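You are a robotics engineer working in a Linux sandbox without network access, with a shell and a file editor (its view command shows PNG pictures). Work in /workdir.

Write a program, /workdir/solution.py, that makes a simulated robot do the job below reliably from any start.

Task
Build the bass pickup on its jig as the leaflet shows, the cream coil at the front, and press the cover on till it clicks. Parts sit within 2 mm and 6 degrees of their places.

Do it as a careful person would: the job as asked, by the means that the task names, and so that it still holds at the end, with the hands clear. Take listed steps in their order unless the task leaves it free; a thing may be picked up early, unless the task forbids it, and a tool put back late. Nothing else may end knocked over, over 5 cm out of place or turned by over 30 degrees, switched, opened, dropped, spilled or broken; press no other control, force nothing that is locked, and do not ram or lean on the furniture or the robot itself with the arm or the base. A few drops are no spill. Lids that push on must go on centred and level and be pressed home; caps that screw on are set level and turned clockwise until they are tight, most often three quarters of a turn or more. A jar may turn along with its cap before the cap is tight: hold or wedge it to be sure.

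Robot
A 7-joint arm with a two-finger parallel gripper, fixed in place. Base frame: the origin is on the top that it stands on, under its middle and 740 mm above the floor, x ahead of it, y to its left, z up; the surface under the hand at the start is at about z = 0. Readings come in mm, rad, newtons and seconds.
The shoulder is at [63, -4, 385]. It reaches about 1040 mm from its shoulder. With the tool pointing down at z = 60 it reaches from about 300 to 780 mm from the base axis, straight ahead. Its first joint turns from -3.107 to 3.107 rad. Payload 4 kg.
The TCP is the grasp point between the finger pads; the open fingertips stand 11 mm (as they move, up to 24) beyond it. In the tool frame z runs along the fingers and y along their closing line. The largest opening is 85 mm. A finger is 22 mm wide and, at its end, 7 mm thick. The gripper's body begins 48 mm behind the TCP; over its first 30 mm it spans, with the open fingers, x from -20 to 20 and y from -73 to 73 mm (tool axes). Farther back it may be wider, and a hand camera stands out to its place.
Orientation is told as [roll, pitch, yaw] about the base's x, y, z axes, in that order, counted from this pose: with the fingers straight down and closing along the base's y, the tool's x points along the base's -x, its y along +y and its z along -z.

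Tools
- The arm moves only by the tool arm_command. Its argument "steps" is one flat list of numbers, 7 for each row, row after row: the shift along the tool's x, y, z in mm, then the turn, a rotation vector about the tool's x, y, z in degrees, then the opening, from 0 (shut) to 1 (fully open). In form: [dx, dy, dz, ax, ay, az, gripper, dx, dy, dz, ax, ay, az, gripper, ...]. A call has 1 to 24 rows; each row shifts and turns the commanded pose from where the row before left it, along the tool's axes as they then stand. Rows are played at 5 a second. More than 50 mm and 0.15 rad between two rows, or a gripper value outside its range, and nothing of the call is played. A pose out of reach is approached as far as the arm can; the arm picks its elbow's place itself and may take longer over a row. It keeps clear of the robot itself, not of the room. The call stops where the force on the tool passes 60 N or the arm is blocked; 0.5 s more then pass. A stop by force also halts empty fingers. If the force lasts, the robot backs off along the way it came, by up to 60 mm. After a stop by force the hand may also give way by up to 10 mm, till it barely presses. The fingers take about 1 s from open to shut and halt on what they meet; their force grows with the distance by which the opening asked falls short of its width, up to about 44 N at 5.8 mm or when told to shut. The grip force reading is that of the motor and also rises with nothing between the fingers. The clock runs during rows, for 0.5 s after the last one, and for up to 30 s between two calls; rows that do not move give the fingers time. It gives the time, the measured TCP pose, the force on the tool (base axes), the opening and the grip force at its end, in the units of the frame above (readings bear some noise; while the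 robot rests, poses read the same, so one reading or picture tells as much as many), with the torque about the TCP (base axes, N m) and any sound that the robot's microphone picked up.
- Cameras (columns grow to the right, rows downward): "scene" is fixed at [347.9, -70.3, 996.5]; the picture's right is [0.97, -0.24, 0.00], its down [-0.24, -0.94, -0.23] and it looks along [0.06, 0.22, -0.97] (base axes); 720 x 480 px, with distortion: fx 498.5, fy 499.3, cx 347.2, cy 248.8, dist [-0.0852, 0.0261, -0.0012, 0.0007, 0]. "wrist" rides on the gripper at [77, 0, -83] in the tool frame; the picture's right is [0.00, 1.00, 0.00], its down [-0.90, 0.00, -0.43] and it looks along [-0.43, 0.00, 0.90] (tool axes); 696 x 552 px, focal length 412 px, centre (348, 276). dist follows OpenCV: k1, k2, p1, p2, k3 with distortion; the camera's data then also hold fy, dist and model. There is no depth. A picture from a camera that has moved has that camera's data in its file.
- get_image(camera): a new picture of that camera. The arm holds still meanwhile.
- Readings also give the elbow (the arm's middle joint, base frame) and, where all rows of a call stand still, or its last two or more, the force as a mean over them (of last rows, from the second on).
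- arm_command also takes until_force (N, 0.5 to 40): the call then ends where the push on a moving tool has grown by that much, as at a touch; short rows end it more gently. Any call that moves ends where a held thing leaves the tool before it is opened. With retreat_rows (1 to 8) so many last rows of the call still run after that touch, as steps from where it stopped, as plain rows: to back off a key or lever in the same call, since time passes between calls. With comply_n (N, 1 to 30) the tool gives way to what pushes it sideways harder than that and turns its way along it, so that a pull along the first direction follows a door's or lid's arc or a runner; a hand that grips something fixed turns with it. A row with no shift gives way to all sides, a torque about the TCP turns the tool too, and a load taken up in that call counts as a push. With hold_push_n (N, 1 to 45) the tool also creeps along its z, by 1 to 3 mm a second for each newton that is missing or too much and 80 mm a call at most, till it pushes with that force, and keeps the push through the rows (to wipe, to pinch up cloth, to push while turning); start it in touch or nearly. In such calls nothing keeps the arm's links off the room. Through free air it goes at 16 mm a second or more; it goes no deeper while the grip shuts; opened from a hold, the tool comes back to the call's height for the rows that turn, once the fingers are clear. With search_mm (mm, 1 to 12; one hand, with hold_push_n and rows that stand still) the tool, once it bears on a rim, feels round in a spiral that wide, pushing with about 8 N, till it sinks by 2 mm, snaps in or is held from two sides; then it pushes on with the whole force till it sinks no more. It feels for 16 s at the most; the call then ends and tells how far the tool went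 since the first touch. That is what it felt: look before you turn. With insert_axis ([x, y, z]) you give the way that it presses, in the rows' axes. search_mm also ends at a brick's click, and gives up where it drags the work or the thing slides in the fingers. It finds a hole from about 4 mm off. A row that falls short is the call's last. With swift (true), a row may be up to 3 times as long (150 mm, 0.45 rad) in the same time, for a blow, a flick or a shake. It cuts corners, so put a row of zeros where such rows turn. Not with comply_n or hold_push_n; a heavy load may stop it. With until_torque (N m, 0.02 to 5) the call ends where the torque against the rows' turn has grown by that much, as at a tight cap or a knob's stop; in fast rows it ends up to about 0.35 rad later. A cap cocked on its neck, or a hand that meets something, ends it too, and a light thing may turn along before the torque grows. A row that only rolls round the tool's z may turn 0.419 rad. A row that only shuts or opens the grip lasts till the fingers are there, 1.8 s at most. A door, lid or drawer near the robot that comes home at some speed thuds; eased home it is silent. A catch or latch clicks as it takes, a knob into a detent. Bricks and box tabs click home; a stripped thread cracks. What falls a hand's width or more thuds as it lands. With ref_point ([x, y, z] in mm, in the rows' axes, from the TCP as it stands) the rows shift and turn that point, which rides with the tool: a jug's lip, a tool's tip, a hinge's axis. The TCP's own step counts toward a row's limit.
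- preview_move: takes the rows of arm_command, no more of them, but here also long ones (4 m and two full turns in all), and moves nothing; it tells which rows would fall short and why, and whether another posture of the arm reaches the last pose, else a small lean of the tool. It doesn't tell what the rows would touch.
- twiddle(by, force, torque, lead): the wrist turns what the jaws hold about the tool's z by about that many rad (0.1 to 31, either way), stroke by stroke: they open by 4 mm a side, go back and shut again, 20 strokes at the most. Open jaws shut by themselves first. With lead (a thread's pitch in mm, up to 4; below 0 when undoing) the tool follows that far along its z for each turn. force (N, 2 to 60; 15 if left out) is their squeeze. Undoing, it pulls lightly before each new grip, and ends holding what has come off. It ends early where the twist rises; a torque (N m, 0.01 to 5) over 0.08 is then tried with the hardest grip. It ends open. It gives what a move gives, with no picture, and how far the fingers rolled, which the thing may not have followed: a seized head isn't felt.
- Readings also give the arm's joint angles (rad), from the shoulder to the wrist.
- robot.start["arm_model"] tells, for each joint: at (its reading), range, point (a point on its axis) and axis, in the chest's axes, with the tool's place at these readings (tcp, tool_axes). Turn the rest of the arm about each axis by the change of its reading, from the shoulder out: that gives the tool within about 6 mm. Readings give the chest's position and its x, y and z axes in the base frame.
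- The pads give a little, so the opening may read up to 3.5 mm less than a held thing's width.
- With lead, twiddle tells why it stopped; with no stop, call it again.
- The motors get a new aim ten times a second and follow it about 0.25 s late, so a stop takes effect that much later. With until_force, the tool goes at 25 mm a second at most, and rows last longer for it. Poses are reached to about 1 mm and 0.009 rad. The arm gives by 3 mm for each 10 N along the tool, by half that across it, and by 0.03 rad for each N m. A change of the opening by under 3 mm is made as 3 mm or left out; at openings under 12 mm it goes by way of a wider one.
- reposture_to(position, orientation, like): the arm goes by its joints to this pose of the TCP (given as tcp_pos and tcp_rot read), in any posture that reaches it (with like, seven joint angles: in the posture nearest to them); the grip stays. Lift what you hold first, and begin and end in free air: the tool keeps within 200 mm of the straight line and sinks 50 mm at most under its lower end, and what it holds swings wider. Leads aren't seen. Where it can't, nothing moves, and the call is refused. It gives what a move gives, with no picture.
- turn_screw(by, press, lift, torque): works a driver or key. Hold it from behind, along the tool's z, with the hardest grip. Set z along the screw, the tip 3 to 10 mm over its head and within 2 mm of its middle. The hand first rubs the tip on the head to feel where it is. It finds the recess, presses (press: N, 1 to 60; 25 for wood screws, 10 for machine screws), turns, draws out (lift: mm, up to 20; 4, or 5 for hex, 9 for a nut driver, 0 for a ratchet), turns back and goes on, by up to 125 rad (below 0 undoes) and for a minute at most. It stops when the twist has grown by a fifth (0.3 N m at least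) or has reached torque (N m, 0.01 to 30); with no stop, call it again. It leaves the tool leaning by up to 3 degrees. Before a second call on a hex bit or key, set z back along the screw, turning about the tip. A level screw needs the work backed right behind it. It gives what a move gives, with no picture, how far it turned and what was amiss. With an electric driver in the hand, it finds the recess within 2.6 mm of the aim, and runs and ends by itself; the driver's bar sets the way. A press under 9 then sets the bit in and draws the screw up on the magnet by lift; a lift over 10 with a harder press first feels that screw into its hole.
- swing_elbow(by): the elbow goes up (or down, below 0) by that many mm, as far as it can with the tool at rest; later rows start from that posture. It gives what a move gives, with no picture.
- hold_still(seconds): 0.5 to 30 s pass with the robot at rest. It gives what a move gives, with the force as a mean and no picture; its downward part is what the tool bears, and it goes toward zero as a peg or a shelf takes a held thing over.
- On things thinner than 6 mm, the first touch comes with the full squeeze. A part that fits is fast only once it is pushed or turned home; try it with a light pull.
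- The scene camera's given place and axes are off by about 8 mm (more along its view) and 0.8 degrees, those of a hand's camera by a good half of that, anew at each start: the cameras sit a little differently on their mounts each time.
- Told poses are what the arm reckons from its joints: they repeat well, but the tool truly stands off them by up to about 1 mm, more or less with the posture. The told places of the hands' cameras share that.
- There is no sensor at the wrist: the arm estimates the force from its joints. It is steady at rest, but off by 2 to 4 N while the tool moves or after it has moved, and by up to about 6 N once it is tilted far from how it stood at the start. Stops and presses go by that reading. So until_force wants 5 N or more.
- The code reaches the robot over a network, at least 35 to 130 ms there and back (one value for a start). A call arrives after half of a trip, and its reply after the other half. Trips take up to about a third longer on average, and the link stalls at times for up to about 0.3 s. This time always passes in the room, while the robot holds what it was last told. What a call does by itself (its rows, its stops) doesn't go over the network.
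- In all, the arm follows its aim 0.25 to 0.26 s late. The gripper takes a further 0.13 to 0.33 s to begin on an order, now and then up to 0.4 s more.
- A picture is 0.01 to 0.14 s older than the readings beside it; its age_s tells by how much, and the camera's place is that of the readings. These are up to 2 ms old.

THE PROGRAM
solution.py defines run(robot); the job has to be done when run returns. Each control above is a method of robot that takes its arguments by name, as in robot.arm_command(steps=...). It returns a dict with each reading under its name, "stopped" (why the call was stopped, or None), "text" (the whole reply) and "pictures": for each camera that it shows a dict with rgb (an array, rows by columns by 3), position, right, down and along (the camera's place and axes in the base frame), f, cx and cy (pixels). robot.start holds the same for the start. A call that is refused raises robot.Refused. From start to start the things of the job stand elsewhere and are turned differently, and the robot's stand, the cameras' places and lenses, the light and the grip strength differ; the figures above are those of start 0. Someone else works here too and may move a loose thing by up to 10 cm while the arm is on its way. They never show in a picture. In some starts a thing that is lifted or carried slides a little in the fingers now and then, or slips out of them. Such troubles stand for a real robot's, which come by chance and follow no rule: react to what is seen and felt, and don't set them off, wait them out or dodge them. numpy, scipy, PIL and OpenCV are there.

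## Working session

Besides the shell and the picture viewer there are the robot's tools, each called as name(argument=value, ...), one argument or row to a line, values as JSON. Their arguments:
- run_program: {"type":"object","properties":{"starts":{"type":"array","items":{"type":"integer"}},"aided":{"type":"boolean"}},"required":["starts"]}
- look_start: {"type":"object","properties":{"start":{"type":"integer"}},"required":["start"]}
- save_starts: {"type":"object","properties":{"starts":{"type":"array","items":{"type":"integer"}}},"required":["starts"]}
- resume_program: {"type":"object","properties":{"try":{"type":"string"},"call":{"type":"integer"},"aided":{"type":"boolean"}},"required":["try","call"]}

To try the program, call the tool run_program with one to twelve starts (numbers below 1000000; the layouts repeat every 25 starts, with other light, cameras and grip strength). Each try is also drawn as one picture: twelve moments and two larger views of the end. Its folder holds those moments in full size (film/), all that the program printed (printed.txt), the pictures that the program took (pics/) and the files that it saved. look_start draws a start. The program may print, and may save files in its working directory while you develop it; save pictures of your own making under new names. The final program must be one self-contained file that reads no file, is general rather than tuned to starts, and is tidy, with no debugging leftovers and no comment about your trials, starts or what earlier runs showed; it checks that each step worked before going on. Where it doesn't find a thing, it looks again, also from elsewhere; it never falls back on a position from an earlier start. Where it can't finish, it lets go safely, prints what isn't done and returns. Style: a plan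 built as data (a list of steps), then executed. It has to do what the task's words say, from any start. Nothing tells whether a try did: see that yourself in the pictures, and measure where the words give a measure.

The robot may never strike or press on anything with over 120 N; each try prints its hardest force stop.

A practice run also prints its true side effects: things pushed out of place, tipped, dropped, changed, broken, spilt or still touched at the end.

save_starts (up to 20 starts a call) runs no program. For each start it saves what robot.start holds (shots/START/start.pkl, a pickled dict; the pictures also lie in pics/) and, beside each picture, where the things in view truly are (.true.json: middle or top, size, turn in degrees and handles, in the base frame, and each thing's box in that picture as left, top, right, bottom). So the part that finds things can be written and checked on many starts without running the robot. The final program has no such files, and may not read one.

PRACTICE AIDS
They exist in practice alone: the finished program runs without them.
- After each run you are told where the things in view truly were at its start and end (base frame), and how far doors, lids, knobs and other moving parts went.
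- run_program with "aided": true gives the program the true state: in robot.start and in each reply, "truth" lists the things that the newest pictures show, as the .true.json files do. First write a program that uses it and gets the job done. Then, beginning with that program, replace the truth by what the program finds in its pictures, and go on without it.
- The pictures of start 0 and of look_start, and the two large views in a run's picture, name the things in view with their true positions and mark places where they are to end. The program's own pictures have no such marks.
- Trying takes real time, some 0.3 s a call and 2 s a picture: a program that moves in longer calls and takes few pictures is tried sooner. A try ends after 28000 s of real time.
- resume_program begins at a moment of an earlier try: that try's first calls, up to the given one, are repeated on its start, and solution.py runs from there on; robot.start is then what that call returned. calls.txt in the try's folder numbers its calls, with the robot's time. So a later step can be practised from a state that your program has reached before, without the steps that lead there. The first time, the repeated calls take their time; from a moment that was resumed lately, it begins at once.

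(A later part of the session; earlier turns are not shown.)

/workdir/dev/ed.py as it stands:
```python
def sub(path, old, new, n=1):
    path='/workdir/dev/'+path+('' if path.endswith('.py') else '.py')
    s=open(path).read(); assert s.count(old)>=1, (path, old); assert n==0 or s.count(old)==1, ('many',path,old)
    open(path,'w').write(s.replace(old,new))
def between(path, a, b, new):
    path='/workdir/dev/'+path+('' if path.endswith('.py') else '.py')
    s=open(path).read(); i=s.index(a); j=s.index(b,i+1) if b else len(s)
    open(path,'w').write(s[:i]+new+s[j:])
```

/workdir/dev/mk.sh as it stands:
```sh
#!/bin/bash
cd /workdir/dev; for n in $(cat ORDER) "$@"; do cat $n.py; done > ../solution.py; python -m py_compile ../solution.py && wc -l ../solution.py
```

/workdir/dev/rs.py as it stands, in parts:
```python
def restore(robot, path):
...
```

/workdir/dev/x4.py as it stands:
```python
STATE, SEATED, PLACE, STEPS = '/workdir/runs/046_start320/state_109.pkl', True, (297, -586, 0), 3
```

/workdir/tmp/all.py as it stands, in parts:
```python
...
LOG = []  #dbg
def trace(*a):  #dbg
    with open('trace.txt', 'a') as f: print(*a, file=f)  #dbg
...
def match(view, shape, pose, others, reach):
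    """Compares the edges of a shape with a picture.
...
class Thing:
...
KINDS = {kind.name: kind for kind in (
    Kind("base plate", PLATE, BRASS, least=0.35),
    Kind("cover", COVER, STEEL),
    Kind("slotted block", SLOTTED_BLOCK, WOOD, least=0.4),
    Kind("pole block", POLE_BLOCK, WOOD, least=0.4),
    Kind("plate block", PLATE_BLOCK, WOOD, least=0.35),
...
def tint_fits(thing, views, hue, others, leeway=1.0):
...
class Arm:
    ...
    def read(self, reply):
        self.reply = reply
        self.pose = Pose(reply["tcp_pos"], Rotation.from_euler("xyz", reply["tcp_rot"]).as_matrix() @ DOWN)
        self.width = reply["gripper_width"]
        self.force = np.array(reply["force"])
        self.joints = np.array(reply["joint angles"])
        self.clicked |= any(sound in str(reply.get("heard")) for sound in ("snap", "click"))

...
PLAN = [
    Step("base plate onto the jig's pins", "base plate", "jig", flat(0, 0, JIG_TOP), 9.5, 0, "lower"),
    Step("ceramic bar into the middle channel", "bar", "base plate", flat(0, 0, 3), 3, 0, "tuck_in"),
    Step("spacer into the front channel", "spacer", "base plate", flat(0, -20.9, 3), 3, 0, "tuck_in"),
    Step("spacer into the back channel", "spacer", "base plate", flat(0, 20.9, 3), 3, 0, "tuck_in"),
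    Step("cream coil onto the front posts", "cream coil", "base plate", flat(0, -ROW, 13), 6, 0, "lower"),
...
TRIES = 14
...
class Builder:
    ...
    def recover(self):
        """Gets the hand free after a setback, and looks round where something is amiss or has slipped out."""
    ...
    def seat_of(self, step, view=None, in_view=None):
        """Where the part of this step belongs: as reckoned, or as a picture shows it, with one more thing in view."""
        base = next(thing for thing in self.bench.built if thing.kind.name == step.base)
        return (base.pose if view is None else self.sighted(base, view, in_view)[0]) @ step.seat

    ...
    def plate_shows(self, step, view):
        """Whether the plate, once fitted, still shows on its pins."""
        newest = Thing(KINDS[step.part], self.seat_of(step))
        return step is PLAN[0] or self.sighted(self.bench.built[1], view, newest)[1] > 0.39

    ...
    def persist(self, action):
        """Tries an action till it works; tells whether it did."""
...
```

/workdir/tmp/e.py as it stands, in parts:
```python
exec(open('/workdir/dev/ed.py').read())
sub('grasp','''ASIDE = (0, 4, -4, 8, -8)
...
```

```bash
cd /workdir; sed -n 275,325p dev/job.py; cat dev/find.py
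```

```text
        self.held = None
        rest = arm.relaxed()
        arm.move([rest, rest, max(NARROW, self.grasp.width + spare), *line(rest, rest.raised(12), 4.0),
                  *line(rest.raised(12), backed_off(rest.raised(12), 40), 20.0), FULL_OPENING])
        return thing

    def set_aside(self):
        """Puts the held thing down, level, on a free part of the table; failing that, back where it came from."""
        arm, held = self.arm, self.held
        self.measure_held()
        place, tool = free_place(self.bench, held.kind, held.pose, self.grasp.width, arm.pose.pos * (1, 1, 0))
        trace('aside', place and pp(place))  #dbg
        tool = tool or self.grasp.tool
        self.travel(tool.raised(12))
        if held.shape is COIL_ON_EDGE and place is not None:
            return self.tip_over(place)
        arm.feel(line(arm.aim, arm.aim.raised(-15), 1.5), 5)
        trace('  down', arm.pose.pos - tool.pos, arm.force)  #dbg
        thing = self.let_go(10)
        if place is None:
            self.taken.failed_grasps.append(tool)
            self.bench.loose.append(self.taken)
            raise Setback("no free place on the table")
        thing.pose = flat(*thing.pose.pos[:2], place.pos[2], thing.pose.yaw)
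        self.bench.loose.append(thing)
        return thing

    def tip_over(self, place):
        """Rolls a coil that stands on its edge past its balance, sets that edge down and draws the fingers off."""
        arm, bench = self.arm, self.bench
        tools = [place @ Pose((0, 5.5 * s, 6), turn([-s * rad(42), 0, 0])) @ flat(0, -5.5 * s) @ self.held.pose.inv()
                 for s in SIDES]
        tool = min(tools, key=lambda tool: (not bench.allows(tool, 20), len(bench.hits(tool(hand_skin(20)), 8))))
        arm.glide(line(arm.aim, tool, 4.0))
        arm.feel(line(arm.aim, arm.aim.raised(-10), 1.5), 7)
        trace('rolled', pp(place.inv() @ arm.pose @ self.held.pose), arm.force, arm.width)  #dbg
        self.held = None
        arm.move([20.0, 20.0, *line(arm.aim, backed_off(arm.aim, 40), 5.0)])
        raise Setback("a coil stood on its edge", place.pos)

    def recover(self):
        """Gets the hand free after a setback, and looks round where something is amiss or has slipped out."""
        arm = self.arm
        if self.held is not None:
            place = arm.lately
            arm.play([0.0, 0.0])
            if arm.width < EMPTY:
                trace('LOST', self.held.kind.name, place, arm.pose.pos)  #dbg
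                self.held, self.amiss = None, place
        start = arm.relaxed()
        clear = start.raised(max(0.0, 110.0 - start.pos[2]))


# ---------------------------------------------------------------- telling things apart

class Kind:
    """One way a thing may lie: its shape, its tint against the table's, how many there are, the heights at which to
    seek it and the least score that counts. A toppled thing names the part that it is."""

    def __init__(self, name, shape, tint, count=1, heights=(0,), least=0.5, part=None):
        self.name, self.shape, self.tint = name, shape, tint
        self.count, self.heights, self.least = count, heights, least
        self.part = part or name
        self.toppled = part is not None
        self.spread = SPREADS.get(tint, (0.1, 0.15, 0.5))


class Thing:
    def __init__(self, kind, pose, score=1.0):
        self.kind, self.shape, self.pose, self.score = kind, kind.shape, pose, score
        self.failed_grasps = []


WOOD, MAPLE = (0.25, 0.37, 0.25), (0.16, 0.29, 0.55)
STEEL, BRASS, COPPER = (0.06, 0.08, 0.3), (0.24, 0.68, 0.1), (0.68, 0.85, -0.1)
SPREADS = {STEEL: (0.15, 0.22, 2.0), BRASS: (0.1, 0.15, 2.0), COPPER: (0.25, 0.35, 2.0)}
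ANY_REST = (0, 9, 12, 15)
KINDS = {kind.name: kind for kind in (
    Kind("base plate", PLATE, BRASS, least=0.35),
    Kind("cover", COVER, STEEL),
    Kind("slotted block", SLOTTED_BLOCK, WOOD, least=0.4),
    Kind("pole block", POLE_BLOCK, WOOD, least=0.4),
    Kind("plate block", PLATE_BLOCK, WOOD, least=0.35),
    Kind("tray", TRAY, (0.87, 0.09, -0.2), least=0.2),
    Kind("cream coil", COIL, (0.10, 0.22, 0.5), heights=ANY_REST, least=0.35),
    Kind("black coil", COIL, (0.07, 0.05, -0.65), heights=ANY_REST, least=0.35),
    Kind("bar", BAR, (0.04, 0.02, -0.45), heights=ANY_REST, least=0.4),
    Kind("spacer", SPACER, MAPLE, count=2, heights=ANY_REST),
    Kind("pole piece", POLE, STEEL, count=8, heights=ANY_REST, least=0.38),
    Kind("lying pole piece", LYING_POLE, STEEL, count=8, heights=ANY_REST, least=0.42, part="pole piece"),
    Kind("flat spacer", FLAT_SPACER, MAPLE, count=2, heights=(0, 12, 15), least=0.52, part="spacer"),
    Kind("leaning spacer", LEANING_SPACER, MAPLE, count=2, heights=(12,), least=0.5, part="spacer"),
    Kind("cream coil on edge", COIL_ON_EDGE, COPPER, heights=ANY_REST, least=0.4, part="cream coil"),
    Kind("black coil on edge", COIL_ON_EDGE, COPPER, heights=ANY_REST, least=0.4, part="black coil"))}


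def table_tint(view, hue):
    """The table's tint in this picture: the hue is the camera's own, the brightness changes with the exposure."""
    tints = tint_of(view.image[::6, ::6][view.clear[::6, ::6] > 0])
    off = np.linalg.norm(tints[:, :2] - hue, axis=1)
    return np.r_[hue, np.median(tints[off <= max(0.035, np.quantile(off, 0.03)), 2])]


def top_points(shape):
    """Points spread over the top faces of a shape."""
    shares = np.array([(x, y, 1) for x in np.linspace(0.1, 0.9, 7) for y in (0.25, 0.5, 0.75)])
    return np.vstack([low + shares * (high - low) for low, high in shape.boxes])


def nearest_views(views, pose, count=4):
    showing = [view for view in views if view.shows(pose.pos[None])[0]]
    return sorted(showing, key=lambda view: np.linalg.norm(view.camera.pos - pose.pos))[:count]


def tint_fits(thing, views, hue, others, leeway=1.0):
    points = thing.pose(top_points(thing.shape))
    tints = [view.tints_at(points[seen][None])[0] - table_tint(view, hue)
             for view in views for seen in [in_sight(view, points, others)] if seen.any()]
    if not tints:
        return False
    return np.linalg.norm((np.median(np.vstack(tints), 0) - thing.kind.tint) / thing.kind.spread) < leeway


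def overlaps(thing, other):
    points = other.pose.inv()(thing.pose(top_points(thing.shape) * (1, 1, 0.4 if thing.kind.tint is WOOD else 0.7)))
    margin = np.array([1.5, 1.5, 8 if thing.kind.part == other.kind.part else -0.5])
    return inside(other.shape.boxes, points, margin).mean() > 0.2


def is_borne(thing, others):
    """Whether the table or another thing lies right under it."""
    under = thing.pose(top_points(thing.shape) * (1, 1, 0)) - 1.5 * UP
    return under[:, 2].min() < 1.5 or any(
        inside(other.shape.boxes, other.pose.inv()(under), 1.0).any() for other in others)


def lies_in_slot(thing, others):
    for other in others:
        local = other.pose.inv() @ thing.pose
        if abs(local.pos[0]) < 8 and abs(wrap(local.yaw, math.pi)) < 0.08 \
                and any(abs(local.pos[1] - y) < 4.5 for y in SLOTS.get(other.shape, ())):
            return True
    return False


def seek_plate(kind, chart, hue, others):
    """The plate may lean on something: fits it to the brass-coloured patch from a range of tilts."""
    brass = chart.blend(10.0, lambda image, _: tint_of(image)[..., 1] - hue[1] > 0.45) + np.zeros(chart.size)
    patches = ndimage.label(ndimage.gaussian_filter(brass, 2) > 0.4)[0]
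    sizes = np.bincount(patches.ravel())[1:] * chart.cell ** 2
    for label in np.flatnonzero((sizes > 2000) & (sizes < 12000)):
        points = chart.ground[patches == label + 1, :2]
        x, y = np.linalg.eigh(np.cov(points.T))[1][:, 1]
        middle = flat(*points.mean(0), 0, math.atan2(y, x))
        views = nearest_views(chart.views, middle)
        tilts = [(0, 0), (0, 14), (0, -14), (22, 0), (-22, 0)] + [(16 * t, 12 * s) for s, t in QUARTERS]
        guesses = [middle @ Pose((0, 0, 12 if any(tilt) else 4), turn(np.radians([*tilt, 0]))) for tilt in tilts]
        if views:
            pose = best_fit(PLATE, guesses, views, ANYHOW, others, (14, 10, 7, 5, 4, 2.5, 1.5))[0]
            shifted = [pose @ flat(dx, dy) for dx, dy in ((0, 0), (7, 0), (-7, 0), (15, 0), (-15, 0), (0, 4), (0, -4))]
            yield Thing(kind, *best_fit(PLATE, shifted, views, ANYHOW, others))


def refine(shape, guess, views, slack, others, least):
    """Fits a shape from a level guess; where that fits poorly, it may lie tilted, with one end on something."""
    if shape is LEANING_SPACER:
        ways = [guess @ flat(0, y, 0, yaw) for y in (0, 2, -2) for yaw in (0, math.pi)]
        guess, slack = best_fit(shape, ways, views, slack + ROLLING, others, (4, 2.5))[0], slack + ROLLING
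    pose, score = fit(shape, guess, views, slack, others, (4, 2.5, 1.5))
    if score > 0.7 * least and shape in (BAR, SPACER, FLAT_SPACER, LEANING_SPACER):
        pose, score = best_fit(shape, along(pose), views, slack, others, (2.5, 1.5))
    if 0.5 * least < score < 0.7 and len(views) > 1 and shape in (BAR, SPACER, FLAT_SPACER, COIL, COVER):
        ways = [guess @ Pose(rot=turn([0, pitch, 0])) for pitch in (0.14, -0.14)]
        tilted, better = best_fit(shape, ways, views, PROPPED, others)
        if better - 0.15 > score:
            return tilted, better - 0.15
    return flat(*pose.pos, pose.yaw), score


def seek_level(kind, chart, others, plausible, heights, slack=LEVEL_REST):
    if kind.shape is POLE:
        guesses = [guess for z in heights for guess in chart.search(POLE, (z,), 1, 40, 6.0)]
    else:
        guesses = chart.search(kind.shape, heights, 45, 200, 3.0 if kind.part == "spacer" else 6.0)
    for score, guess in guesses:
        if score > 0.6 * kind.least and plausible(Thing(kind, guess)):
            pose, agreement = refine(kind.shape, guess, nearest_views(chart.views, guess), slack, others, kind.least)
            yield Thing(kind, pose, (score + agreement) / 2)


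def find_things(chart, hue, known, wanted, perches):
    """The things that a chart's pictures show besides the known ones, at places that are wanted.

    perches gives, for a part's name, further heights at which to seek it.
    """
    things = list(known)

    def plausible(thing):
        return wanted(thing.pose.pos) and not any(overlaps(thing, other) for other in things) \
            and (thing.shape is not LEANING_SPACER or lies_in_slot(thing, things)) \
            and (thing.shape is PLATE or tint_fits(thing, nearest_views(chart.views, thing.pose), hue, things))

    def missing(kind):
        return sum(thing.kind.part == kind.part for thing in things) < kind.count

    def merit(thing):
        return thing.score - thing.kind.least - 0.25 * (thing.shape is not PLATE and not is_borne(thing, things))

    for part in dict.fromkeys(kind.part for kind in KINDS.values()):
        seen = [thing for kind in KINDS.values() if kind.part == part and missing(kind)
                for thing in (seek_plate(kind, chart, hue, things) if kind.shape is PLATE
                              else seek_level(kind, chart, things, plausible, kind.heights + perches.get(part, ())))]
        for thing in sorted(seen, key=merit, reverse=True):
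            if missing(thing.kind) and merit(thing) > 0 and plausible(thing):
                things.append(thing)
    return things[len(known):]


IN_HAND = np.array([[2.0, 0.25, 1.2], [0.004, 0.05, 0.004]])
BY_POSTS = np.array([[2.0, 0.25, 1.2], [0.004, 0.05, 0.02]])


def find_in_hand(thing, view, width):
    """Where a picture shows the held thing, in the tool's frame, and how well; the pads leave it three freedoms."""
    fingers = Thing(Kind("fingers", Shape([np.zeros((0, 9))], finger_boxes(width - 1.2)), None), view.tool)
    slack = np.sqrt(np.square(BY_POSTS if thing.shape is PLATE else IN_HAND) @ np.square(thing.pose.rot)).ravel()
    guesses = [view.tool @ thing.pose.shifted((guess.pos - thing.pose.pos) * (1, 0, 1) + (0, 0, slide))
               for slide in (0, 3, 6, 9, -3) for guess in along(thing.pose)]
    pose, score = best_fit(thing.shape, guesses, [view.unmasked()], slack, [fingers], doubt=0.018)
    return view.tool.inv() @ pose, score


def find_again(thing, view, hue, others):
    """The thing as a close picture shows it at or near the place where it was, or None."""
    def plausible(seen):
        return np.linalg.norm(seen.pose.pos - thing.pose.pos) < 12 and tint_fits(seen, [view], hue, others)

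    askew = thing.shape is PLATE or thing.pose.tilt > 0.03
    seen = []
    if askew or thing.shape in (FLAT_SPACER, LEANING_SPACER):
        nearby = best_fit(thing.shape, along(thing.pose), [view], AS_BEFORE, others, doubt=0.01 if askew else 0.04)
        seen.append(Thing(thing.kind, *nearby))
    if not askew:
        chart = Chart([view], flat(*thing.pose.pos[:2]), 66, 66, 0.8)
        seen += seek_level(thing.kind, chart, others, plausible, (thing.pose.pos[2],), AS_BEFORE)
    trace('again', thing.kind.name, [(round(s.score, 2), pp(s.pose), plausible(s)) for s in sorted(seen, key=lambda s: -s.score)[:2]])  #dbg
    good = [one for one in seen if one.score > thing.kind.least and plausible(one)]
    return max(good, key=lambda one: one.score, default=None)
```

```bash
cd /workdir; cat dev/grasp.py; cat dev/core.py | sed -n 50,98p; ls runs/049_start325; cat dev/t2.sh
```

```text
# ---------------------------------------------------------------- choosing a grasp

Grip = namedtuple("Grip", "tip width cost yaw pitches skews final rights",
                  defaults=(0, (0, 8, -8, 16, -16, 24, -24, 32, -32, 40, -40, 48, -48), (0,), True, None))
Grip.__doc__ = """A way to hold a thing, in the thing's frame.

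tip: the middle of the fingertips. yaw: the closing line's turn from y. pitches: how far the hand may lean about that
line. skews: how far it may come turned, to let the closing fingers swing the thing round. final: firm enough to fit
the thing with. rights: the kind and frame that the thing gets when it is stood up. Angles are in degrees.
"""
Grasp = namedtuple("Grasp", "tool held kind width opening direct")
SKEWS = (0, 14, -14, 26, -26, 38, -38)
EASY_REACH = 800.0


def across(width, tip, offsets, cost=0.0, **more):
    return [Grip((x, 0, tip), width, cost + 0.12 * abs(x), **more) for x in offsets]


def endwise(length, tip, offsets, cost, **more):
    return [Grip((0, y, tip), length, cost + 0.3 * abs(y), 90, final=False, **more) for y in offsets]


def by_corners(width):
    """A hand that leans far holds with the corners of its fingertips alone, so these go down to the thing's foot."""
    return across(width, 0.5, ALONG, -2, pitches=(24, -24, 32, -32, 40, -40, 48, -48), skews=SKEWS, final=False)


ASIDE = (0, 4, -4, 8, -8)
ALONG = (0, 8, -8, 16, -16, 24, -24)
GRIPS = {
    "base plate": [Grip((0, ROW * s, 8), 81.4, 0, 90) for s in SIDES]
    + [Grip((39.5 * s, 0, 8), 25.9, 6, skews=SKEWS[:3], final=False) for s in SIDES]
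    + [Grip((39.5 * s, ROW * t, 8), 2.6, 8, yaw, final=False) for s, t in QUARTERS for yaw in range(40, 141, 10)]
    + across(54.7, -3.0, ALONG, 16, final=False) + across(54.7, -0.7, ALONG, 22, final=False),
    "bar": across(10, 4.8, ALONG, skews=SKEWS) + across(10, 6.8, ALONG, 6) + endwise(81, 2.0, ASIDE, 14)
    + across(10, 2.0, (32, -32), 16, final=False) + by_corners(10),
    "spacer": across(4.9, 4.5, ALONG) + across(4.9, 5.8, ALONG, 8, skews=SKEWS)
    + across(4.9, 5.8, (32, -32, 40, -40), 14, final=False) + endwise(80.8, 4.0, ASIDE + (10.5, -10.5), 22)
    + across(4.9, 7.9, ALONG, 30, final=False),
    "leaning spacer": endwise(80.8, -1.0, ASIDE, 0),
    "flat spacer": [Grip((0, 1.2 * s, -0.5), 80.8, 0, 90, (58 * s, 52 * s), final=False,
                         rights=("spacer", Pose((0, -4.95 * s, 2.45), turn([-s * math.pi / 2, 0, 0]))))
                    for s in SIDES]
    + endwise(80.8, -1.0, ASIDE + (12, -12), 16) + across(9.9, -1.0, ALONG + (34, -34), 26, skews=SKEWS, final=False),
    "cream coil": across(22.6, 2.5, ALONG, skews=SKEWS) + across(22.6, 7.0, ALONG, 3) + by_corners(22.6),
    "black coil": across(22.6, 7.7, ALONG) + across(22.6, 2.0, ALONG, skews=SKEWS, final=False) + by_corners(22.6),
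    **{f"{coil} on edge": across(11, 13.0, ALONG, skews=SKEWS, final=False) + across(11, 17, ALONG, 5, final=False)
       for coil in ("cream coil", "black coil")},
    "pole piece": [Grip((0, 0, tip), 9.5, cost, yaw)
                   for tip, cost in ((13.5, 0), (17, 4), (19.5, 10)) for yaw in range(0, 180, 10)],
    "lying pole piece": [Grip((6.0 * s, 0, 0.6), 9.5, 0, pitches=(55 * s, 45 * s, 35 * s), final=False,
                              rights=("pole piece", LAID_POLE[s])) for s in SIDES]
    + across(9.5, 0.5, (0, 6, -6, 12, -12), 20, skews=SKEWS, final=False)
    + endwise(23, 1.0, ASIDE + (10.5, -10.5), 23, skews=(0, 7, -7, 14, -14, 22, -22, 30, -30)),
    "cover": across(54.6, 7.0, ALONG, skews=SKEWS[:5]) + across(54.6, 16.0, ALONG, 5)
    + [Grip((44.6 * s, 0, 10), 4.2, 10, 90, skews=SKEWS[:5], final=False) for s in SIDES],
}


def tool_on(grip, pitch, flip):
    """The tool's pose in the thing's frame; as the hand leans, the fingertips' lower corner keeps its height."""
    rot = turn_z(rad(grip.yaw)) @ turn([0, rad(pitch), 0]) @ turn_z(flip) @ DOWN
    corner = min(7.0, abs(pitch) / 4)
    anchor = (-math.copysign(corner, rot[2, 0]), 0, tip_reach(grip.width))
    return Pose(grip.tip - rot @ anchor + UP * (11 - corner) * math.sin(rad(abs(pitch))), rot)


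def backed_off(tool, distance):
    return tool @ Pose((0, 0, -distance))


def lifted(tool):
    """The two poses by which a grasped thing leaves its place: straight up, then back along the fingers."""
    return [tool.raised(28), backed_off(tool.raised(28), 30)]


def grasp_options(thing):
    """All grasps of a thing that its grips allow, the most promising first, each with the room to keep round it."""
    options = []
    for grip in GRIPS.get(thing.kind.name, ()):
        for pitch, skew, flip in itertools.product(grip.pitches, grip.skews, (0, math.pi)):
            square = tool_on(grip, pitch, flip)
            tool = thing.pose @ flat(*grip.tip[:2], 0, rad(skew)) @ flat(-grip.tip[0], -grip.tip[1]) @ square
            direct = grip.final and not skew and abs(pitch) <= 16
            cost = grip.cost + 12 * (not direct) + 0.2 * abs(skew) + winding(tool) \
                + (0 if grip.rights else 0.2 * abs(pitch) + 4 * tool.tilt)
            name, frame = grip.rights or (thing.kind.name, flat(0, 0, 0, rad(grip.yaw) * (thing.shape is POLE)))
            held = square.inv() @ frame
            if grip.rights and held.inv()(hand_skin(round(grip.width)))[:, 2].min() < 10:
                continue
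            span = grip.width / math.cos(rad(skew)) + 22 * abs(math.tan(rad(skew)))
            for gap, margin, more_cost in ((6.0, 4.0, 0), (3.5, 2.0, 2), (2.0, 0.7, 7)):
                opening = max(NARROW, round(span + 2 * gap))
                if opening <= FULL_OPENING:
                    grasp = Grasp(tool, held, KINDS[name], grip.width, opening, direct)
                    options.append((cost + more_cost, margin, skew, grasp))
    return sorted(options, key=lambda option: option[0])


def choose_grasp(bench, thing, handy_only=False):
    """The best free grasp and no blockers; or else None and the parts that stand in the way of a good one.

    A handy grasp is one with which the thing can be fitted or stood up. For a toppled thing, the fingertips may touch
    what it lies on.
    """
    blockers = []
    for _, margin, skew, grasp in grasp_options(thing):
        if handy_only and not grasp.direct and grasp.kind is thing.kind:
            continue
        tool = grasp.tool
        fingers = tool(finger_skin(grasp.width, grasp.opening))
        if thing.kind.toppled:
            fingers[:, 2] = np.maximum(fingers[:, 2], thing.pose.pos[2] + margin + 2.5)
        if fingers[:, 2].min() < bench.jig.pos[2] - 1.6 or any(
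                np.linalg.norm(move.pos) < 6 and np.linalg.norm(rotvec(move.rot)) < 0.12
                for move in (tool.inv() @ failed for failed in thing.failed_grasps)):
            continue
        if not all(bench.allows(pose, grasp.opening) for pose in [tool, backed_off(tool, 55)] + lifted(tool)):
            continue
        hit = bench.hits(fingers, margin, thing) + bench.hits(tool(hand_skin(round(grasp.opening))), 8, thing)
        if skew:
            hit += bench.hits((tool @ grasp.held)(skin_of(thing.shape.boxes, 4.0)) + UP, 0.5, thing)
        if not hit:
            return (grasp, []) if grasp.direct or not blockers else (None, blockers)
        if grasp.direct and not blockers and all(other.kind.name in GRIPS and other in bench.loose for other in hit):
            blockers = hit
    return None, blockers


def as_felt(grasp, width):
    """A spacer that lies askew may roll either way between the closing fingers; their opening tells which.

    One that leans is taken as flat, as it will lie when it is put down.
    """
    if grasp.kind.shape is LEANING_SPACER:
        return grasp._replace(kind=KINDS["flat spacer"], held=grasp.held @ flat(0, 0, -2.2))
    if grasp.kind.part == "spacer" and grasp.width < 20 and (width > 7.5) != (grasp.width > 7.5):
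        name, thickness = ("flat spacer", 9.9) if width > 7.5 else ("spacer", 4.9)
        return grasp._replace(kind=KINDS[name], width=thickness, direct=False)
    return grasp


def burdens(bench, thing):
    """The parts that lie on a thing or stand in it."""
    def rests_on(other):
        points = thing.pose.inv()(other.pose(skin_of(other.shape.boxes, 3.0)))
        above = points[points[:, 2] > thing.shape.boxes[0, 1, 2] + 1] * (1, 1, 0) + (0, 0, 0.5)
        return inside(thing.shape.boxes, above).any()
    return [other for other in bench.loose if other is not thing and other.kind.name in GRIPS and rests_on(other)]


def awkwardness(thing, others):
    """How much of the room that fingers need round a thing the others take up, and how far it lies past easy reach."""
    hx, hy = np.abs(thing.shape.boxes[:, :, :2]).max((0, 1)) + 18
    room = thing.pose(np.mgrid[-hx:hx:4, -hy:hy:4, 4:17:12].reshape(3, -1).T)
    return sum(inside(other.shape.boxes, other.pose.inv()(room)).sum() for other in others) \
        + 2 * max(0.0, np.linalg.norm(thing.pose.pos[:2] - AXIS) - EASY_REACH)


def drag_poses(bench, thing, shift):
    """The tool's poses, with the shut fingertips on top of a thing, at both ends of a shift; None if there are none."""
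    def free(tool):
        return bench.allows(tool, 0) and bench.allows(tool.raised(14), 0) and not bench.hits(tool(hand_skin(0)), 8) \
            and not bench.hits(tool.raised(3)(finger_skin(0, 0)), 1.5, thing)

    top = max(high[2] for low, high in thing.shape.boxes if (high - low).min() > 2.9)
    spots = [spot + (0, aside, 0) for spot in top_points(thing.shape) if top - 1 < spot[2] < top + 1
             for aside in (0, 8, -8)]
    for pitch, spot in itertools.product((0, 16, -16, 32, -32, -40, -46, -52), sorted(spots, key=np.linalg.norm)):
        pos = thing.pose(spot)
        for yaw, flip in itertools.product((thing.pose.yaw + math.pi / 2, thing.pose.yaw, azimuth(pos)), (0, math.pi)):
            start, *ends = (flat(*pos, yaw) @ tool_on(Grip(np.zeros(3), 0.0, 0), pitch * share, flip)
                            for share in (1, 0.7, 0.85, 1))
            for end in ends if free(start) else ():
                if all(map(free, line(start, end.shifted(shift), 7.0))):
                    return start, end.shifted(shift)
    return None


def choose_drag(bench, thing, spared):
    """For a thing that cannot be grasped: what to drag and how; itself, a part beside it, or a block not spared."""
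    others = bench.besides(thing)
    neighbours = [other for other in bench.loose if other is not thing and other.shape is not POLE
                  and np.linalg.norm(other.pose.pos - thing.pose.pos) < 150
                  and (other.kind.name in GRIPS or other.kind.tint is WOOD and other.kind not in spared)]
    options = []
    for mover in [thing] + neighbours:
        body = mover.pose(skin_of(mover.shape.boxes, 4.0) * 0.9) + 2 * UP
        for heading, distance in itertools.product(range(0, 360, 30), (14, 28, 56) if mover is thing else (14, 28)):
            shift = turn_z(mover.pose.yaw + rad(heading)) @ (distance, 0, 0)
            after = Thing(mover.kind, mover.pose.shifted(shift))
            swept = (body + shift * gone / distance for gone in range(distance, 0, -7))
            if bench.on_station(body + shift, 10).all() and not any(bench.hits(points, 0, mover) for points in swept):
                left = awkwardness(after, others) if mover is thing else \
                    awkwardness(thing, [after if other is mover else other for other in others]) + 10
                options.append((left + distance / 2, mover, shift))
    for cost, mover, shift in sorted(options, key=lambda option: option[0]):
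        poses = cost < awkwardness(thing, others) and drag_poses(bench, mover, shift)
        if poses:
            return mover, *poses
    return None, None, None


def free_place(bench, kind, held, width, near):
    """A level pose on the table, with room round it and in easy reach, and the tool's pose to set it down there."""
    spots = [bench.jig((u, v, 0)) for u in range(-200, 301, 20) for v in range(-200, 161, 20)]
    outline = skin_of(kind.shape.boxes, 6.0) * (1, 1, 0.1)
    opening = min(FULL_OPENING, round(width + 12))
    fingers = finger_skin(width, opening)
    over = max(0.0, -held.inv()(fingers)[:, 2].min())
    for room in (34, 22, 12):
        for spot in sorted(spots, key=lambda spot: np.linalg.norm(spot - near)):
            if not 400 < np.linalg.norm(spot[:2] - AXIS) < 620:
                continue
            for yaw in (0, 180, 30, -30, 150, -150, 60, -60, 120, -120, 90, -90):
                pose = flat(*spot, azimuth(spot) + rad(yaw))
                tool = (pose @ held.inv()).raised(over)
                if not bench.on_station(pose(outline), 50).all() or bench.hits(pose(outline), room):
                    continue
                if winding(tool) < 1.9 and all(bench.allows(one, opening) for one in [tool] + lifted(tool)) \
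                        and not bench.hits(tool(np.vstack([fingers, hand_skin(opening)])), 6) \
                        and choose_grasp(bench, Thing(kind, pose), kind.shape is not COIL_ON_EDGE)[0]:
                    return pose, tool
    return None, None
    def __call__(self, points):
        return np.asarray(points, float) @ self.rot.T + self.pos

    def inv(self):
        return Pose(-self.rot.T @ self.pos, self.rot.T)

    def shifted(self, shift):
        return Pose(self.pos + shift, self.rot)

    def raised(self, height):
        return self.shifted(UP * height)

    def nudged(self, step):
        return Pose(self.pos + step[:3], turn(step[3:]) @ self.rot)

    @property
    def yaw(self):
        return math.atan2(self.rot[1, 0], self.rot[0, 0])

    @property
    def tilt(self):
        return math.acos(min(1.0, abs(self.rot[2, 2])))


def flat(x, y, z=0.0, yaw=0.0):
    return Pose((x, y, z), turn_z(yaw))

import pickle, time  #dbg
LOG = []  #dbg
def trace(*a):  #dbg
    with open('trace.txt', 'a') as f: print(*a, file=f)  #dbg
def pp(p): return '(%.2f %.2f %.2f | %.2f %.2f %.2f)' % (*p.pos, *np.degrees(Rotation.from_matrix(p.rot).as_euler('xyz')))  #dbg
np.set_printoptions(precision=2, suppress=True, linewidth=200)  #dbg
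class Spy:  #dbg
    def __init__(self, robot): self.robot, self.n, self.start, self.Refused = robot, 0, robot.start, robot.Refused  #dbg
    def __getattr__(self, name):  #dbg
        def call(**k):  #dbg
            r = getattr(self.robot, name)(**k); self.n += 1  #dbg
            extra = [l for l in r['text'].split('\n') if l.split(':')[0] not in r or l.startswith('sound')] if name != 'get_image' else []  #dbg
            if r.get('heard'): trace('   heard', self.n, r['heard'])  #dbg
            if extra or (r['stopped'] and 'as much as was asked' not in r['stopped']): trace('   !', self.n, r.get('time'), r['stopped'], [l for l in extra if l != r['stopped']], {a: b for a, b in r.items() if 'search' in a or 'sound' in a})  #dbg
            return r  #dbg
        return call  #dbg
def checkpoint(b, step, tool=None):  #dbg
    P = lambda p: None if p is None else (p.pos, p.rot)  #dbg
    T = lambda ts: [(t.kind.name, P(t.pose)) for t in ts if t]  #dbg
    g = getattr(b, 'grasp', None)  #dbg
    pickle.dump(dict(jig=P(b.bench.jig), leaflet=P(b.bench.leaflet), hue=b.bench.hue, mount=P(b.arm.mount), aim=P(b.arm.aim), opening=b.arm.opening, loose=T(b.bench.loose), built=T(b.bench.built), held=T([b.held]), grasp=g and (P(g.tool), P(g.held), g.kind.name, *g[3:]), step=PLAN.index(step), tool=P(tool)), open('state_%d.pkl' % b.robot.n, 'wb'))  #dbg
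    trace('  ckpt', b.robot.n)  #dbg
calls.txt
film
film.png
log.pkl
pics
printed.txt
solution.py
state_105.pkl
state_118.pkl
state_183.pkl
state_196.pkl
state_209.pkl
state_222.pkl
state_235.pkl
state_248.pkl
state_275.pkl
state_288.pkl
state_301.pkl
state_315.pkl
state_54.pkl
state_79.pkl
state_92.pkl
trace.txt
#!/bin/bash
# t2.sh RUN FROM_DONE [TO_DONE]: trace between two DONE counts, terse
f=$(ls -d /workdir/runs/$1* | head -1)/trace.txt
awk -v a=$2 -v b=${3:-$2} '/^DONE/{n++} n>=a && n<=b' $f | awk '/^  pic/{p=$2; next} {print (p!=""? "#" p " ":"") $0; p=""}' | grep -v "${X:-ckpt\|  base\|  held\|seated\|  peck\|tucked\|  push\|arm was stopped}" | grep -v "stock ${S:-NONE}" | sed 's/; the commanded pose.*one//; s/np.float64//g; s/np.True_//g; s/np.False_/F/g; s/\([0-9]\)\.\([0-9]\)[0-9]\([ )]\)/\1.\2\3/g; s/-0\.0\([ )]\)/0\1/g; s/\([ (]\)0\.0\([ )]\)/\10\2/g; s/\([ (]\)0\.0\([ )]\)/\10\2/g; s/  */ /g; s/ held (.*) \([0-9.]* [0-9.]* [TF]\).*/ \1/; s/pole piece/pole/; s/SETBACK/!!/' | cut -c1-${W:-120}
```

```bash
cd /workdir; X="ckpt\|  base\|  held\|  peck\|tucked\|  push\|arm was stopped" dev/t2.sh 049_start325 4 6 | head -70; python - <<'E'
import glob,re,collections,numpy as np
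sc=collections.defaultdict(list)
for f in sorted(glob.glob('/workdir/runs/0[2-4]*/trace.txt')):
    if int(f.split('/')[-2][:3])<27: continue
    last=None
    for l in open(f):
        m=re.match(r'  seated \(.*\) ([0-9.]+) \[',l)
        if m: last=float(m.group(1))
        if l.startswith('DONE') and last is not None:
            k=' '.join(l.split()[1:5]) if 'pole' not in l else 'pole'
            sc[k].append((last,f.split('/')[-2])); last=None
for k,v in sc.items():
    v.sort(); print(k,len(v),v[:5], np.median([a for a,_ in v]))
E
```

```text
DONE spacer into the back channel 242.4 call 110
#34 again cream coil [((0.8), '(493.3 333.3 -0.8 | 0 0 1.2)', ), ((0.3), '(483.9 333.1 -0.8 | 0 0 1.2)', )]
take cream coil tool (501.3 333.5 25.4 | 0 0 -178.7) 22.6 30 T
 shut (-0.1 -0.6 0.3 | 0 0 0) 22.4 38.8
 seated (0.2 0.2 0 | -0.2 0 0) 0.7 [0.2 0.2 0.18]
DONE cream coil onto the front posts 270.0 call 123
#37 again black coil [((0.6), '(388.5 321.7 -0.1 | 0 0 36.2)', )]
take black coil tool (388.5 321.7 31.2 | 0 0 -143.7) 22.6 35 T
 shut (0.1 -0.1 0.2 | -0.1 0 0) 22.4 38.9
 ! 130 284.8 stopped in row 8: the held thing left the tool [] {}
 short stopped in row 8: the held thing left the tool [-0.5 -0.2 0.81] [ 0.9 0.7 0.3 2.1 -0.7 0.3 -0.04]
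LOST black coil [346.8 273.5 100. ] [318.3 241.3 84.9]
#41 stock cover 0.8 (516.5 271.2 -0.7 | 0 0 171.5)
 stock slotted block 0.8 (137.3 337.9 0.1 | 0 0 8.2)
 stock pole block 0.6 (155.0 199.8 0.3 | 0 0 0)
 stock plate block 0.6 (534.3 158.0 -1.1 | 0 0 31.3)
 stock tray 0.6 (-8.3 261.2 -1.1 | 0 0 0)
 stock pole 0.7 (271.6 106.0 -0.3 | 0 0 0)
 stock pole 0.6 (341.5 93.8 -0.1 | 0 0 0)
 stock pole 0.6 (472.3 385.3 -0.8 | 0 0 0)
 stock black coil on edge 0.6 (325.0 303.0 -0.8 | 0 0 1.7)
 stock pole 0.7 (256.1 321.1 -0.4 | 0 0 0)
 stock pole 0.7 (309.7 387.2 0 | 0 0 0)
 stock pole 0.7 (290.4 152.6 -0.2 | 0 0 0)
 stock pole 0.6 (301.8 313.2 0 | 0 0 0)
 stock pole 0.6 (363.4 388.7 0 | 0 0 0)
 seated (-0.3 0 -0.7 | 0 -0.3 0) 0.8 [0.3 0 0.93]
 seated (0 0 0.6 | 0 0.1 0) 0.3 [0. 0 0.7 ]
#44 again black coil on edge [((0.7), '(325.8 302.8 -0.8 | 0 0 1.8)', )]
take black coil on edge tool (325.8 302.8 36.1 | 0 0 -178.1) 11 23 F
 shut (-0.1 0.3 -0.2 | 0.1 0 0.1) 10.8 39.7
aside (398.9 329.9 -0.2 | 0 0 14.2)
rolled (0.6 1.7 0.8 | -42.1 -0.5 -0.1) [-1.3 1.9 3. ] 10.8
!! a coil stood on its edge
#49 stock slotted block 0.8 (137.3 337.9 0.1 | 0 0 8.2)
 stock pole block 0.6 (155.0 199.8 0.3 | 0 0 0)
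 stock plate block 0.6 (534.3 158.0 -1.1 | 0 0 31.3)
 stock tray 0.6 (-8.3 261.2 -1.1 | 0 0 0)
 stock pole 0.7 (271.6 106.0 -0.3 | 0 0 0)
 stock pole 0.6 (341.5 93.8 -0.1 | 0 0 0)
 stock pole 0.7 (256.1 321.1 -0.4 | 0 0 0)
 stock pole 0.7 (290.4 152.6 -0.2 | 0 0 0)
 stock cover 0.8 (516.9 271.0 -0.9 | 0 0 171.5)
 stock black coil 0.7 (394.4 346.4 -0.7 | 0 0 13.4)
 stock pole 0.7 (301.8 313.4 -0.1 | 0 0 0)
 stock pole 0.6 (309.5 387.4 -0.5 | 0 0 0)
 stock pole 0.6 (363.6 388.9 -0.4 | 0 0 0)
 stock pole 0.6 (472.6 385.3 -0.9 | 0 0 0)
#50 again black coil []
!! the black coil is not where it was
#54 stock slotted block 0.8 (137.3 337.9 0.1 | 0 0 8.2)
 stock pole block 0.6 (155.0 199.8 0.3 | 0 0 0)
 stock plate block 0.6 (534.3 158.0 -1.1 | 0 0 31.3)
 stock tray 0.6 (-8.3 261.2 -1.1 | 0 0 0)
 stock pole 0.7 (271.6 106.0 -0.3 | 0 0 0)
 stock pole 0.6 (341.5 93.8 -0.1 | 0 0 0)
 stock pole 0.7 (256.1 321.1 -0.4 | 0 0 0)
 stock pole 0.7 (290.4 152.6 -0.2 | 0 0 0)
 stock cover 0.8 (516.9 271.0 -0.9 | 0 0 171.5)
 stock black coil 0.6 (446.8 332.9 0 | 0 0 13.5)
 stock pole 0.7 (301.9 313.3 -0.2 | 0 0 0)
 stock pole 0.7 (309.8 387.2 -0.1 | 0 0 0)
 stock pole 0.7 (363.6 388.7 -0.2 | 0 0 0)
 stock pole 0.6 (472.6 385.0 -0.3 | 0 0 0)
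#55 again black coil [((0.5), '(447.1 332.8 0 | 0 0 13.6)', )]
take black coil tool (447.1 332.8 31.4 | 0 0 -166.3) 22.6 35 T
 shut (0 0.6 -0.6 | 0 0.1 -0.1) 22.4 39.1
 seated (0 0 0.9 | 0 -0.1 0) 0.2 [0.1 0 1.06]
DONE black coil onto the back posts 387.7 call 188
#58 again pole [((0.7), '(290.1 152.6 -0.2 | 0 0 0)', )]
base plate onto the 82 [(0.6, '031_start164'), (0.61, '046_start318'), (0.62, '049_start324'), (0.63, '031_start153'), (0.64, '029_start109')] 0.76
ceramic bar into the 82 [(0.76, '029_start103'), (0.78, '031_start168'), (0.79, '031_start153'), (0.82, '029_start104'), (0.82, '049_start324')] 0.885
spacer into the front 81 [(0.79, '045_start101'), (0.82, '049_start334'), (0.84, '029_start109'), (0.84, '031_start153'), (0.84, '046_start318')] 0.89
spacer into the back 81 [(0.44, '029_start104'), (0.67, '046_start322'), (0.7, '027_start64'), (0.7, '031_start164'), (0.7, '046_start318')] 0.83
cream coil onto the 76 [(0.7, '031_start164'), (0.71, '029_start109'), (0.71, '031_start153'), (0.72, '046_start318'), (0.72, '049_start324')] 0.86
black coil onto the 72 [(0.28, '049_start325'), (0.62, '027_start64'), (0.66, '049_start334'), (0.67, '045_start118'), (0.68, '029_start103')] 0.8
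pole 512 [(0.4, '049_start334'), (0.41, '049_start325'), (0.44, '029_start109'), (0.44, '029_start109'), (0.44, '045_start122')] 0.63
```

```bash
cd /workdir; X="ckpt\|  base\|  held\|  peck\|  push\|arm was stopped" dev/t2.sh 029_start104 3 4 | head -30; python - <<'E'
exec(open('/workdir/dev/ed.py').read())
sub('job','''        return score > 0.25 and (off < (1.8, 1.5, 1.5)).all() and (off > (-1.8, -1.5, -2.5)).all() \\
            and tint_fits(Thing(kind, pose), [view], self.bench.hue, others, leeway) and self.plate_shows(step, view)
''','''        down = (off < (1.8, 1.5, 1.5)).all() and (off > (-1.8, -1.5, -2.5)).all()
        return down and score > (0.25 if upright else 0.48) and self.plate_shows(step, view) \\
            and tint_fits(Thing(kind, pose), [view], self.bench.hue, others, leeway)
''')
E
sed -n 120,140p runs/049_start325/calls.txt | cut -c1-120
```

```text
DONE spacer into the front channel 237.0 call 113
#38 again flat spacer [((0.8), '(604.9 -237.5 12.1 | 0 0 129.2)', ), ((0.7), '(604.9 -237.5 12.1 | 0 0 129.2)', )]
take flat spacer tool (599.9 -231.3 35.1 | 0 0 129.2) 9.9 22 F
 shut (-0.4 0.2 1.4 | -0.1 0.1 -0.1) 10.0 35.6
aside (424.7 -268.7 0.6 | 0 0 143.6)
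 down [ 0.7 -0.7 -0.07] [0.2 0.4 1.1]
#40 again flat spacer [((0.9), '(426.1 -269.6 0.5 | 0 0 143.7)', ), ((0.8), '(426.1 -269.6 0.6 | 0 0 143.7)', )]
take flat spacer tool (421.3 -276.1 16.0 | 0 58.0 -126.2) 80.8 85 F
 shut (0 0.2 1.2 | 0 -0.1 0) 80.9 35.1
aside (396.4 -296.9 0.6 | 0 0 -41.4)
 down [-0.3 -0.9 0.29] [-1.4 -1.1 2.4]
#42 again spacer [((0.9), '(394.0 -300.4 0.5 | 0 0 138.7)', )]
take spacer tool (394.0 -300.4 30.2 | 0 0 138.7) 4.9 17 T
 shut (0 0.2 -0.1 | -0.2 0.1 -0.1) 4.8 33.4
INJ carry spacer [-128. -111. 99.]
LOST spacer [ 467.6 -299.4 100. ] [ 578.3 -297. 99.8]
#46 stock cover 0.8 (829.3 -419.8 0.8 | 0 0 -40.2)
 stock slotted block 0.8 (569.5 -114.2 1.0 | 0 0 -44.7)
 stock plate block 0.8 (725.3 -470.4 -0.2 | 0 0 -45.0)
 stock tray 0.6 (427.8 -56.5 -0.8 | 0 0 -44.9)
 stock cream coil 0.8 (857.8 -314.7 0.9 | 0 0 117.4)
 stock pole 0.7 (579.9 -402.5 0 | 0 0 -45.0)
 stock black coil 0.7 (767.5 -252.5 0.5 | 0 0 113.1)
 stock pole 0.7 (527.0 -176.6 0.4 | 0 0 -45.0)
 stock pole 0.7 (655.4 -134.7 0.4 | 0 0 -45.0)
 stock pole 0.7 (591.7 -136.7 9.2 | 0 0 -45.0)
 stock pole 0.7 (658.8 -176.1 0.2 | 0 0 -45.0)
 stock pole block 0.9 (491.3 -208.1 0.7 | 0 0 -44.9)
 stock spacer 0.8 (466.4 -300.0 0.6 | 0 0 -43.0)
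 stock pole 0.7 (515.8 -309.3 0.6 | 0 0 -45.0)
120 262.7 s arm_command
121 266.4 s arm_command
122 270.0 s arm_command
123 270.1 s get_image
124 273.2 s arm_command
125 273.2 s get_image
126 276.3 s arm_command
127 278.5 s arm_command
128 280.6 s arm_command
129 282.9 s arm_command
130 284.8 s arm_command
131 285.8 s arm_command
132 288.4 s arm_command
133 290.7 s arm_command
134 290.8 s get_image
135 292.6 s arm_command
136 292.6 s get_image
137 294.4 s arm_command
138 294.4 s get_image
139 296.2 s arm_command
140 296.3 s get_image
```

```bash
cd /workdir; X="ckpt\|  base\|  held\|  peck\|  push\|arm was stopped" S="" dev/t2.sh 029_start104 3 4 | grep -v stock | sed -n 18,50p; cat > dev/x2.py <<'E'


def run(robot):
    builder, k, tool = restore(robot, STATE)
    step = PLAN[k]
    builder.held = None
    if SEATED:
        builder.bench.built.append(Thing(KINDS[step.part], builder.seat_of(step)))
    builder.fitted = dict(zip(PLAN, builder.bench.built[1:]))
    builder.arm.aim = builder.arm.pose
    builder.amiss = np.array(PLACE, float)
    builder.jolted = True
    try:
        builder.recover()
        globals().update(TRIES=10)
        for _ in range(STEPS):
            if not builder.persist(builder.do_next_step):
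                trace('FAILED'); break
        builder.persist(builder.withdraw)
    except Exception:
        import traceback; trace(traceback.format_exc())
    pickle.dump(LOG, open('log.pkl', 'wb'))
E
echo "STATE, SEATED, PLACE, STEPS = '/workdir/runs/049_start325/state_118.pkl', True, (347, 274, 0), 3" > dev/x4.py; dev/mk.sh rs x2 x4
```

```text
take spacer tool (466.4 -300.0 30.3 | 0 0 136.9) 4.9 17 T
 shut (0.1 0.4 0.7 | 0 -0.1 -0.2) 4.8 33.4
 tucked [ 0.4 -0.6 -3.58] [1.2 1. 1.3]
 seated (0 -0.1 4.6 | 0 0 0) 0.4 [0.0 0.1 4.66]
 seated (0 -0.3 -0.2 | 0 1.5 0) 0.4 [0.0 0.3 1.36]
DONE spacer into the back channel 361.5 call 169
#51 again cream coil [((0.9), '(857.7 -314.6 0.9 | 0 0 117.3)', ), ((0.3), '(862.0 -322.9 0.9 | 0 0 117.3)', )]
take cream coil tool (853.1 -305.8 28.6 | 0 40.0 117.3) 22.6 35 F
 shut (0.2 0.4 0.9 | 0 -0.3 0) 22.4 35.0
aside (424.7 -325.3 0.6 | 0 0 48.2)
 down [ 0.4 0.4 -0.1 ] [-0.4 1.5 0.8]
#53 again cream coil [((0.9), '(425.6 -323.9 0.5 | 0 0 48.4)', )]
take cream coil tool (425.6 -323.9 26.8 | 0 0 -131.5) 22.6 35 T
 shut (-0.1 0 0.6 | -0.1 -0.2 0) 22.4 35.1
 seated (0.3 0 5.0 | 0 0.1 0) 0.3 [0.3 0 5.09]
 seated (0.1 0 2.1 | 0 0.5 -0.1) 0.3 [0.1 0.1 2.45]
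 astray (4.2 -1.2 -3.7 | -5.5 1.1 -0.3) 0.42
!! the cream coil is not on its seat
 seated (0.1 0 5.1 | 0 0 0) 0.4 [0.1 0 5.2 ]
!! no cream coil is in sight
!! no cream coil is in sight
!! no cream coil is in sight
!! no cream coil is in sight
!! no cream coil is in sight
!! no cream coil is in sight
!! no cream coil is in sight
!! no cream coil is in sight
!! no cream coil is in sight
!! no cream coil is in sight
!! no cream coil is in sight
!! no cream coil is in sight
!! no cream coil is in sight
1900 ../solution.py
```

```bash
cd /workdir; sed -i 's/score > (0.25 if upright else 0.48)/score > (0.25 if upright else 0.5)/' dev/job.py; dev/mk.sh rs x2 x4
```

```text
1900 ../solution.py
```

resume_program(
  try="049_start325",
  call=132,
)

```text
start 325: the program ran to its end; ended at 604 s after 157 calls; force stops 0; side effects: none; picture: runs/050_start325/film.png
truly, at the start (base frame, mm): pickup base plate middle [604.0, 163.0, 22.0], turned 151.0 degrees; ceramic bar middle [214.0, 81.0, 5.0], turned -139.0 degrees; maple spacer middle [143.0, 305.0, 14.0], turned 8.0 degrees; cream coil middle [494.0, 333.0, 6.0], turned 1.0 degrees; maple spacer middle [133.0, 372.0, 14.0], turned 8.0 degrees; black coil middle [389.0, 322.0, 6.0], turned 36.0 degrees; pole piece middle [291.0, 153.0, 12.0], turned 144.0 degrees; pole piece middle [342.0, 94.0, 12.0], turned -95.0 degrees; pole piece middle [273.0, 106.0, 12.0], turned -124.0 degrees; pickup cover middle [518.0, 271.0, 12.0], turned -9.0 degrees; plate block middle [535.0, 157.0, 8.0], turned 31.0 degrees
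truly, at the end (base frame, mm): pickup base plate middle [320.0, 230.0, 36.0], turned 180.0 degrees; ceramic bar middle [319.0, 229.0, 34.0], turned 180.0 degrees; maple spacer middle [320.0, 209.0, 34.0], turned 0.0 degrees; cream coil middle [320.0, 218.0, 45.0], turned 0.0 degrees; maple spacer middle [319.0, 251.0, 34.0], turned 0.0 degrees; black coil middle [320.0, 242.0, 45.0], turned 0.0 degrees; pole piece middle [257.0, 321.0, 12.0], turned 22.0 degrees; pole piece middle [291.0, 218.0, 41.0], turned 145.0 degrees; pole piece middle [364.0, 389.0, 12.0], turned 21.0 degrees; pole piece middle [342.0, 94.0, 12.0], turned -95.0 degrees; pole piece middle [273.0, 106.0, 12.0], turned -124.0 degrees; pole piece middle [310.0, 387.0, 12.0], turned -11.0 degrees; pole piece middle [474.0, 385.0, 12.0], turned -45.0 degrees; pole piece middle [303.0, 313.0, 12.0], turned 65.0 degrees; pickup cover middle [518.0, 271.0, 12.0], turned -9.0 degrees; pole block middle [144.0, 200.0, 8.0], turned 0.0 degrees
```

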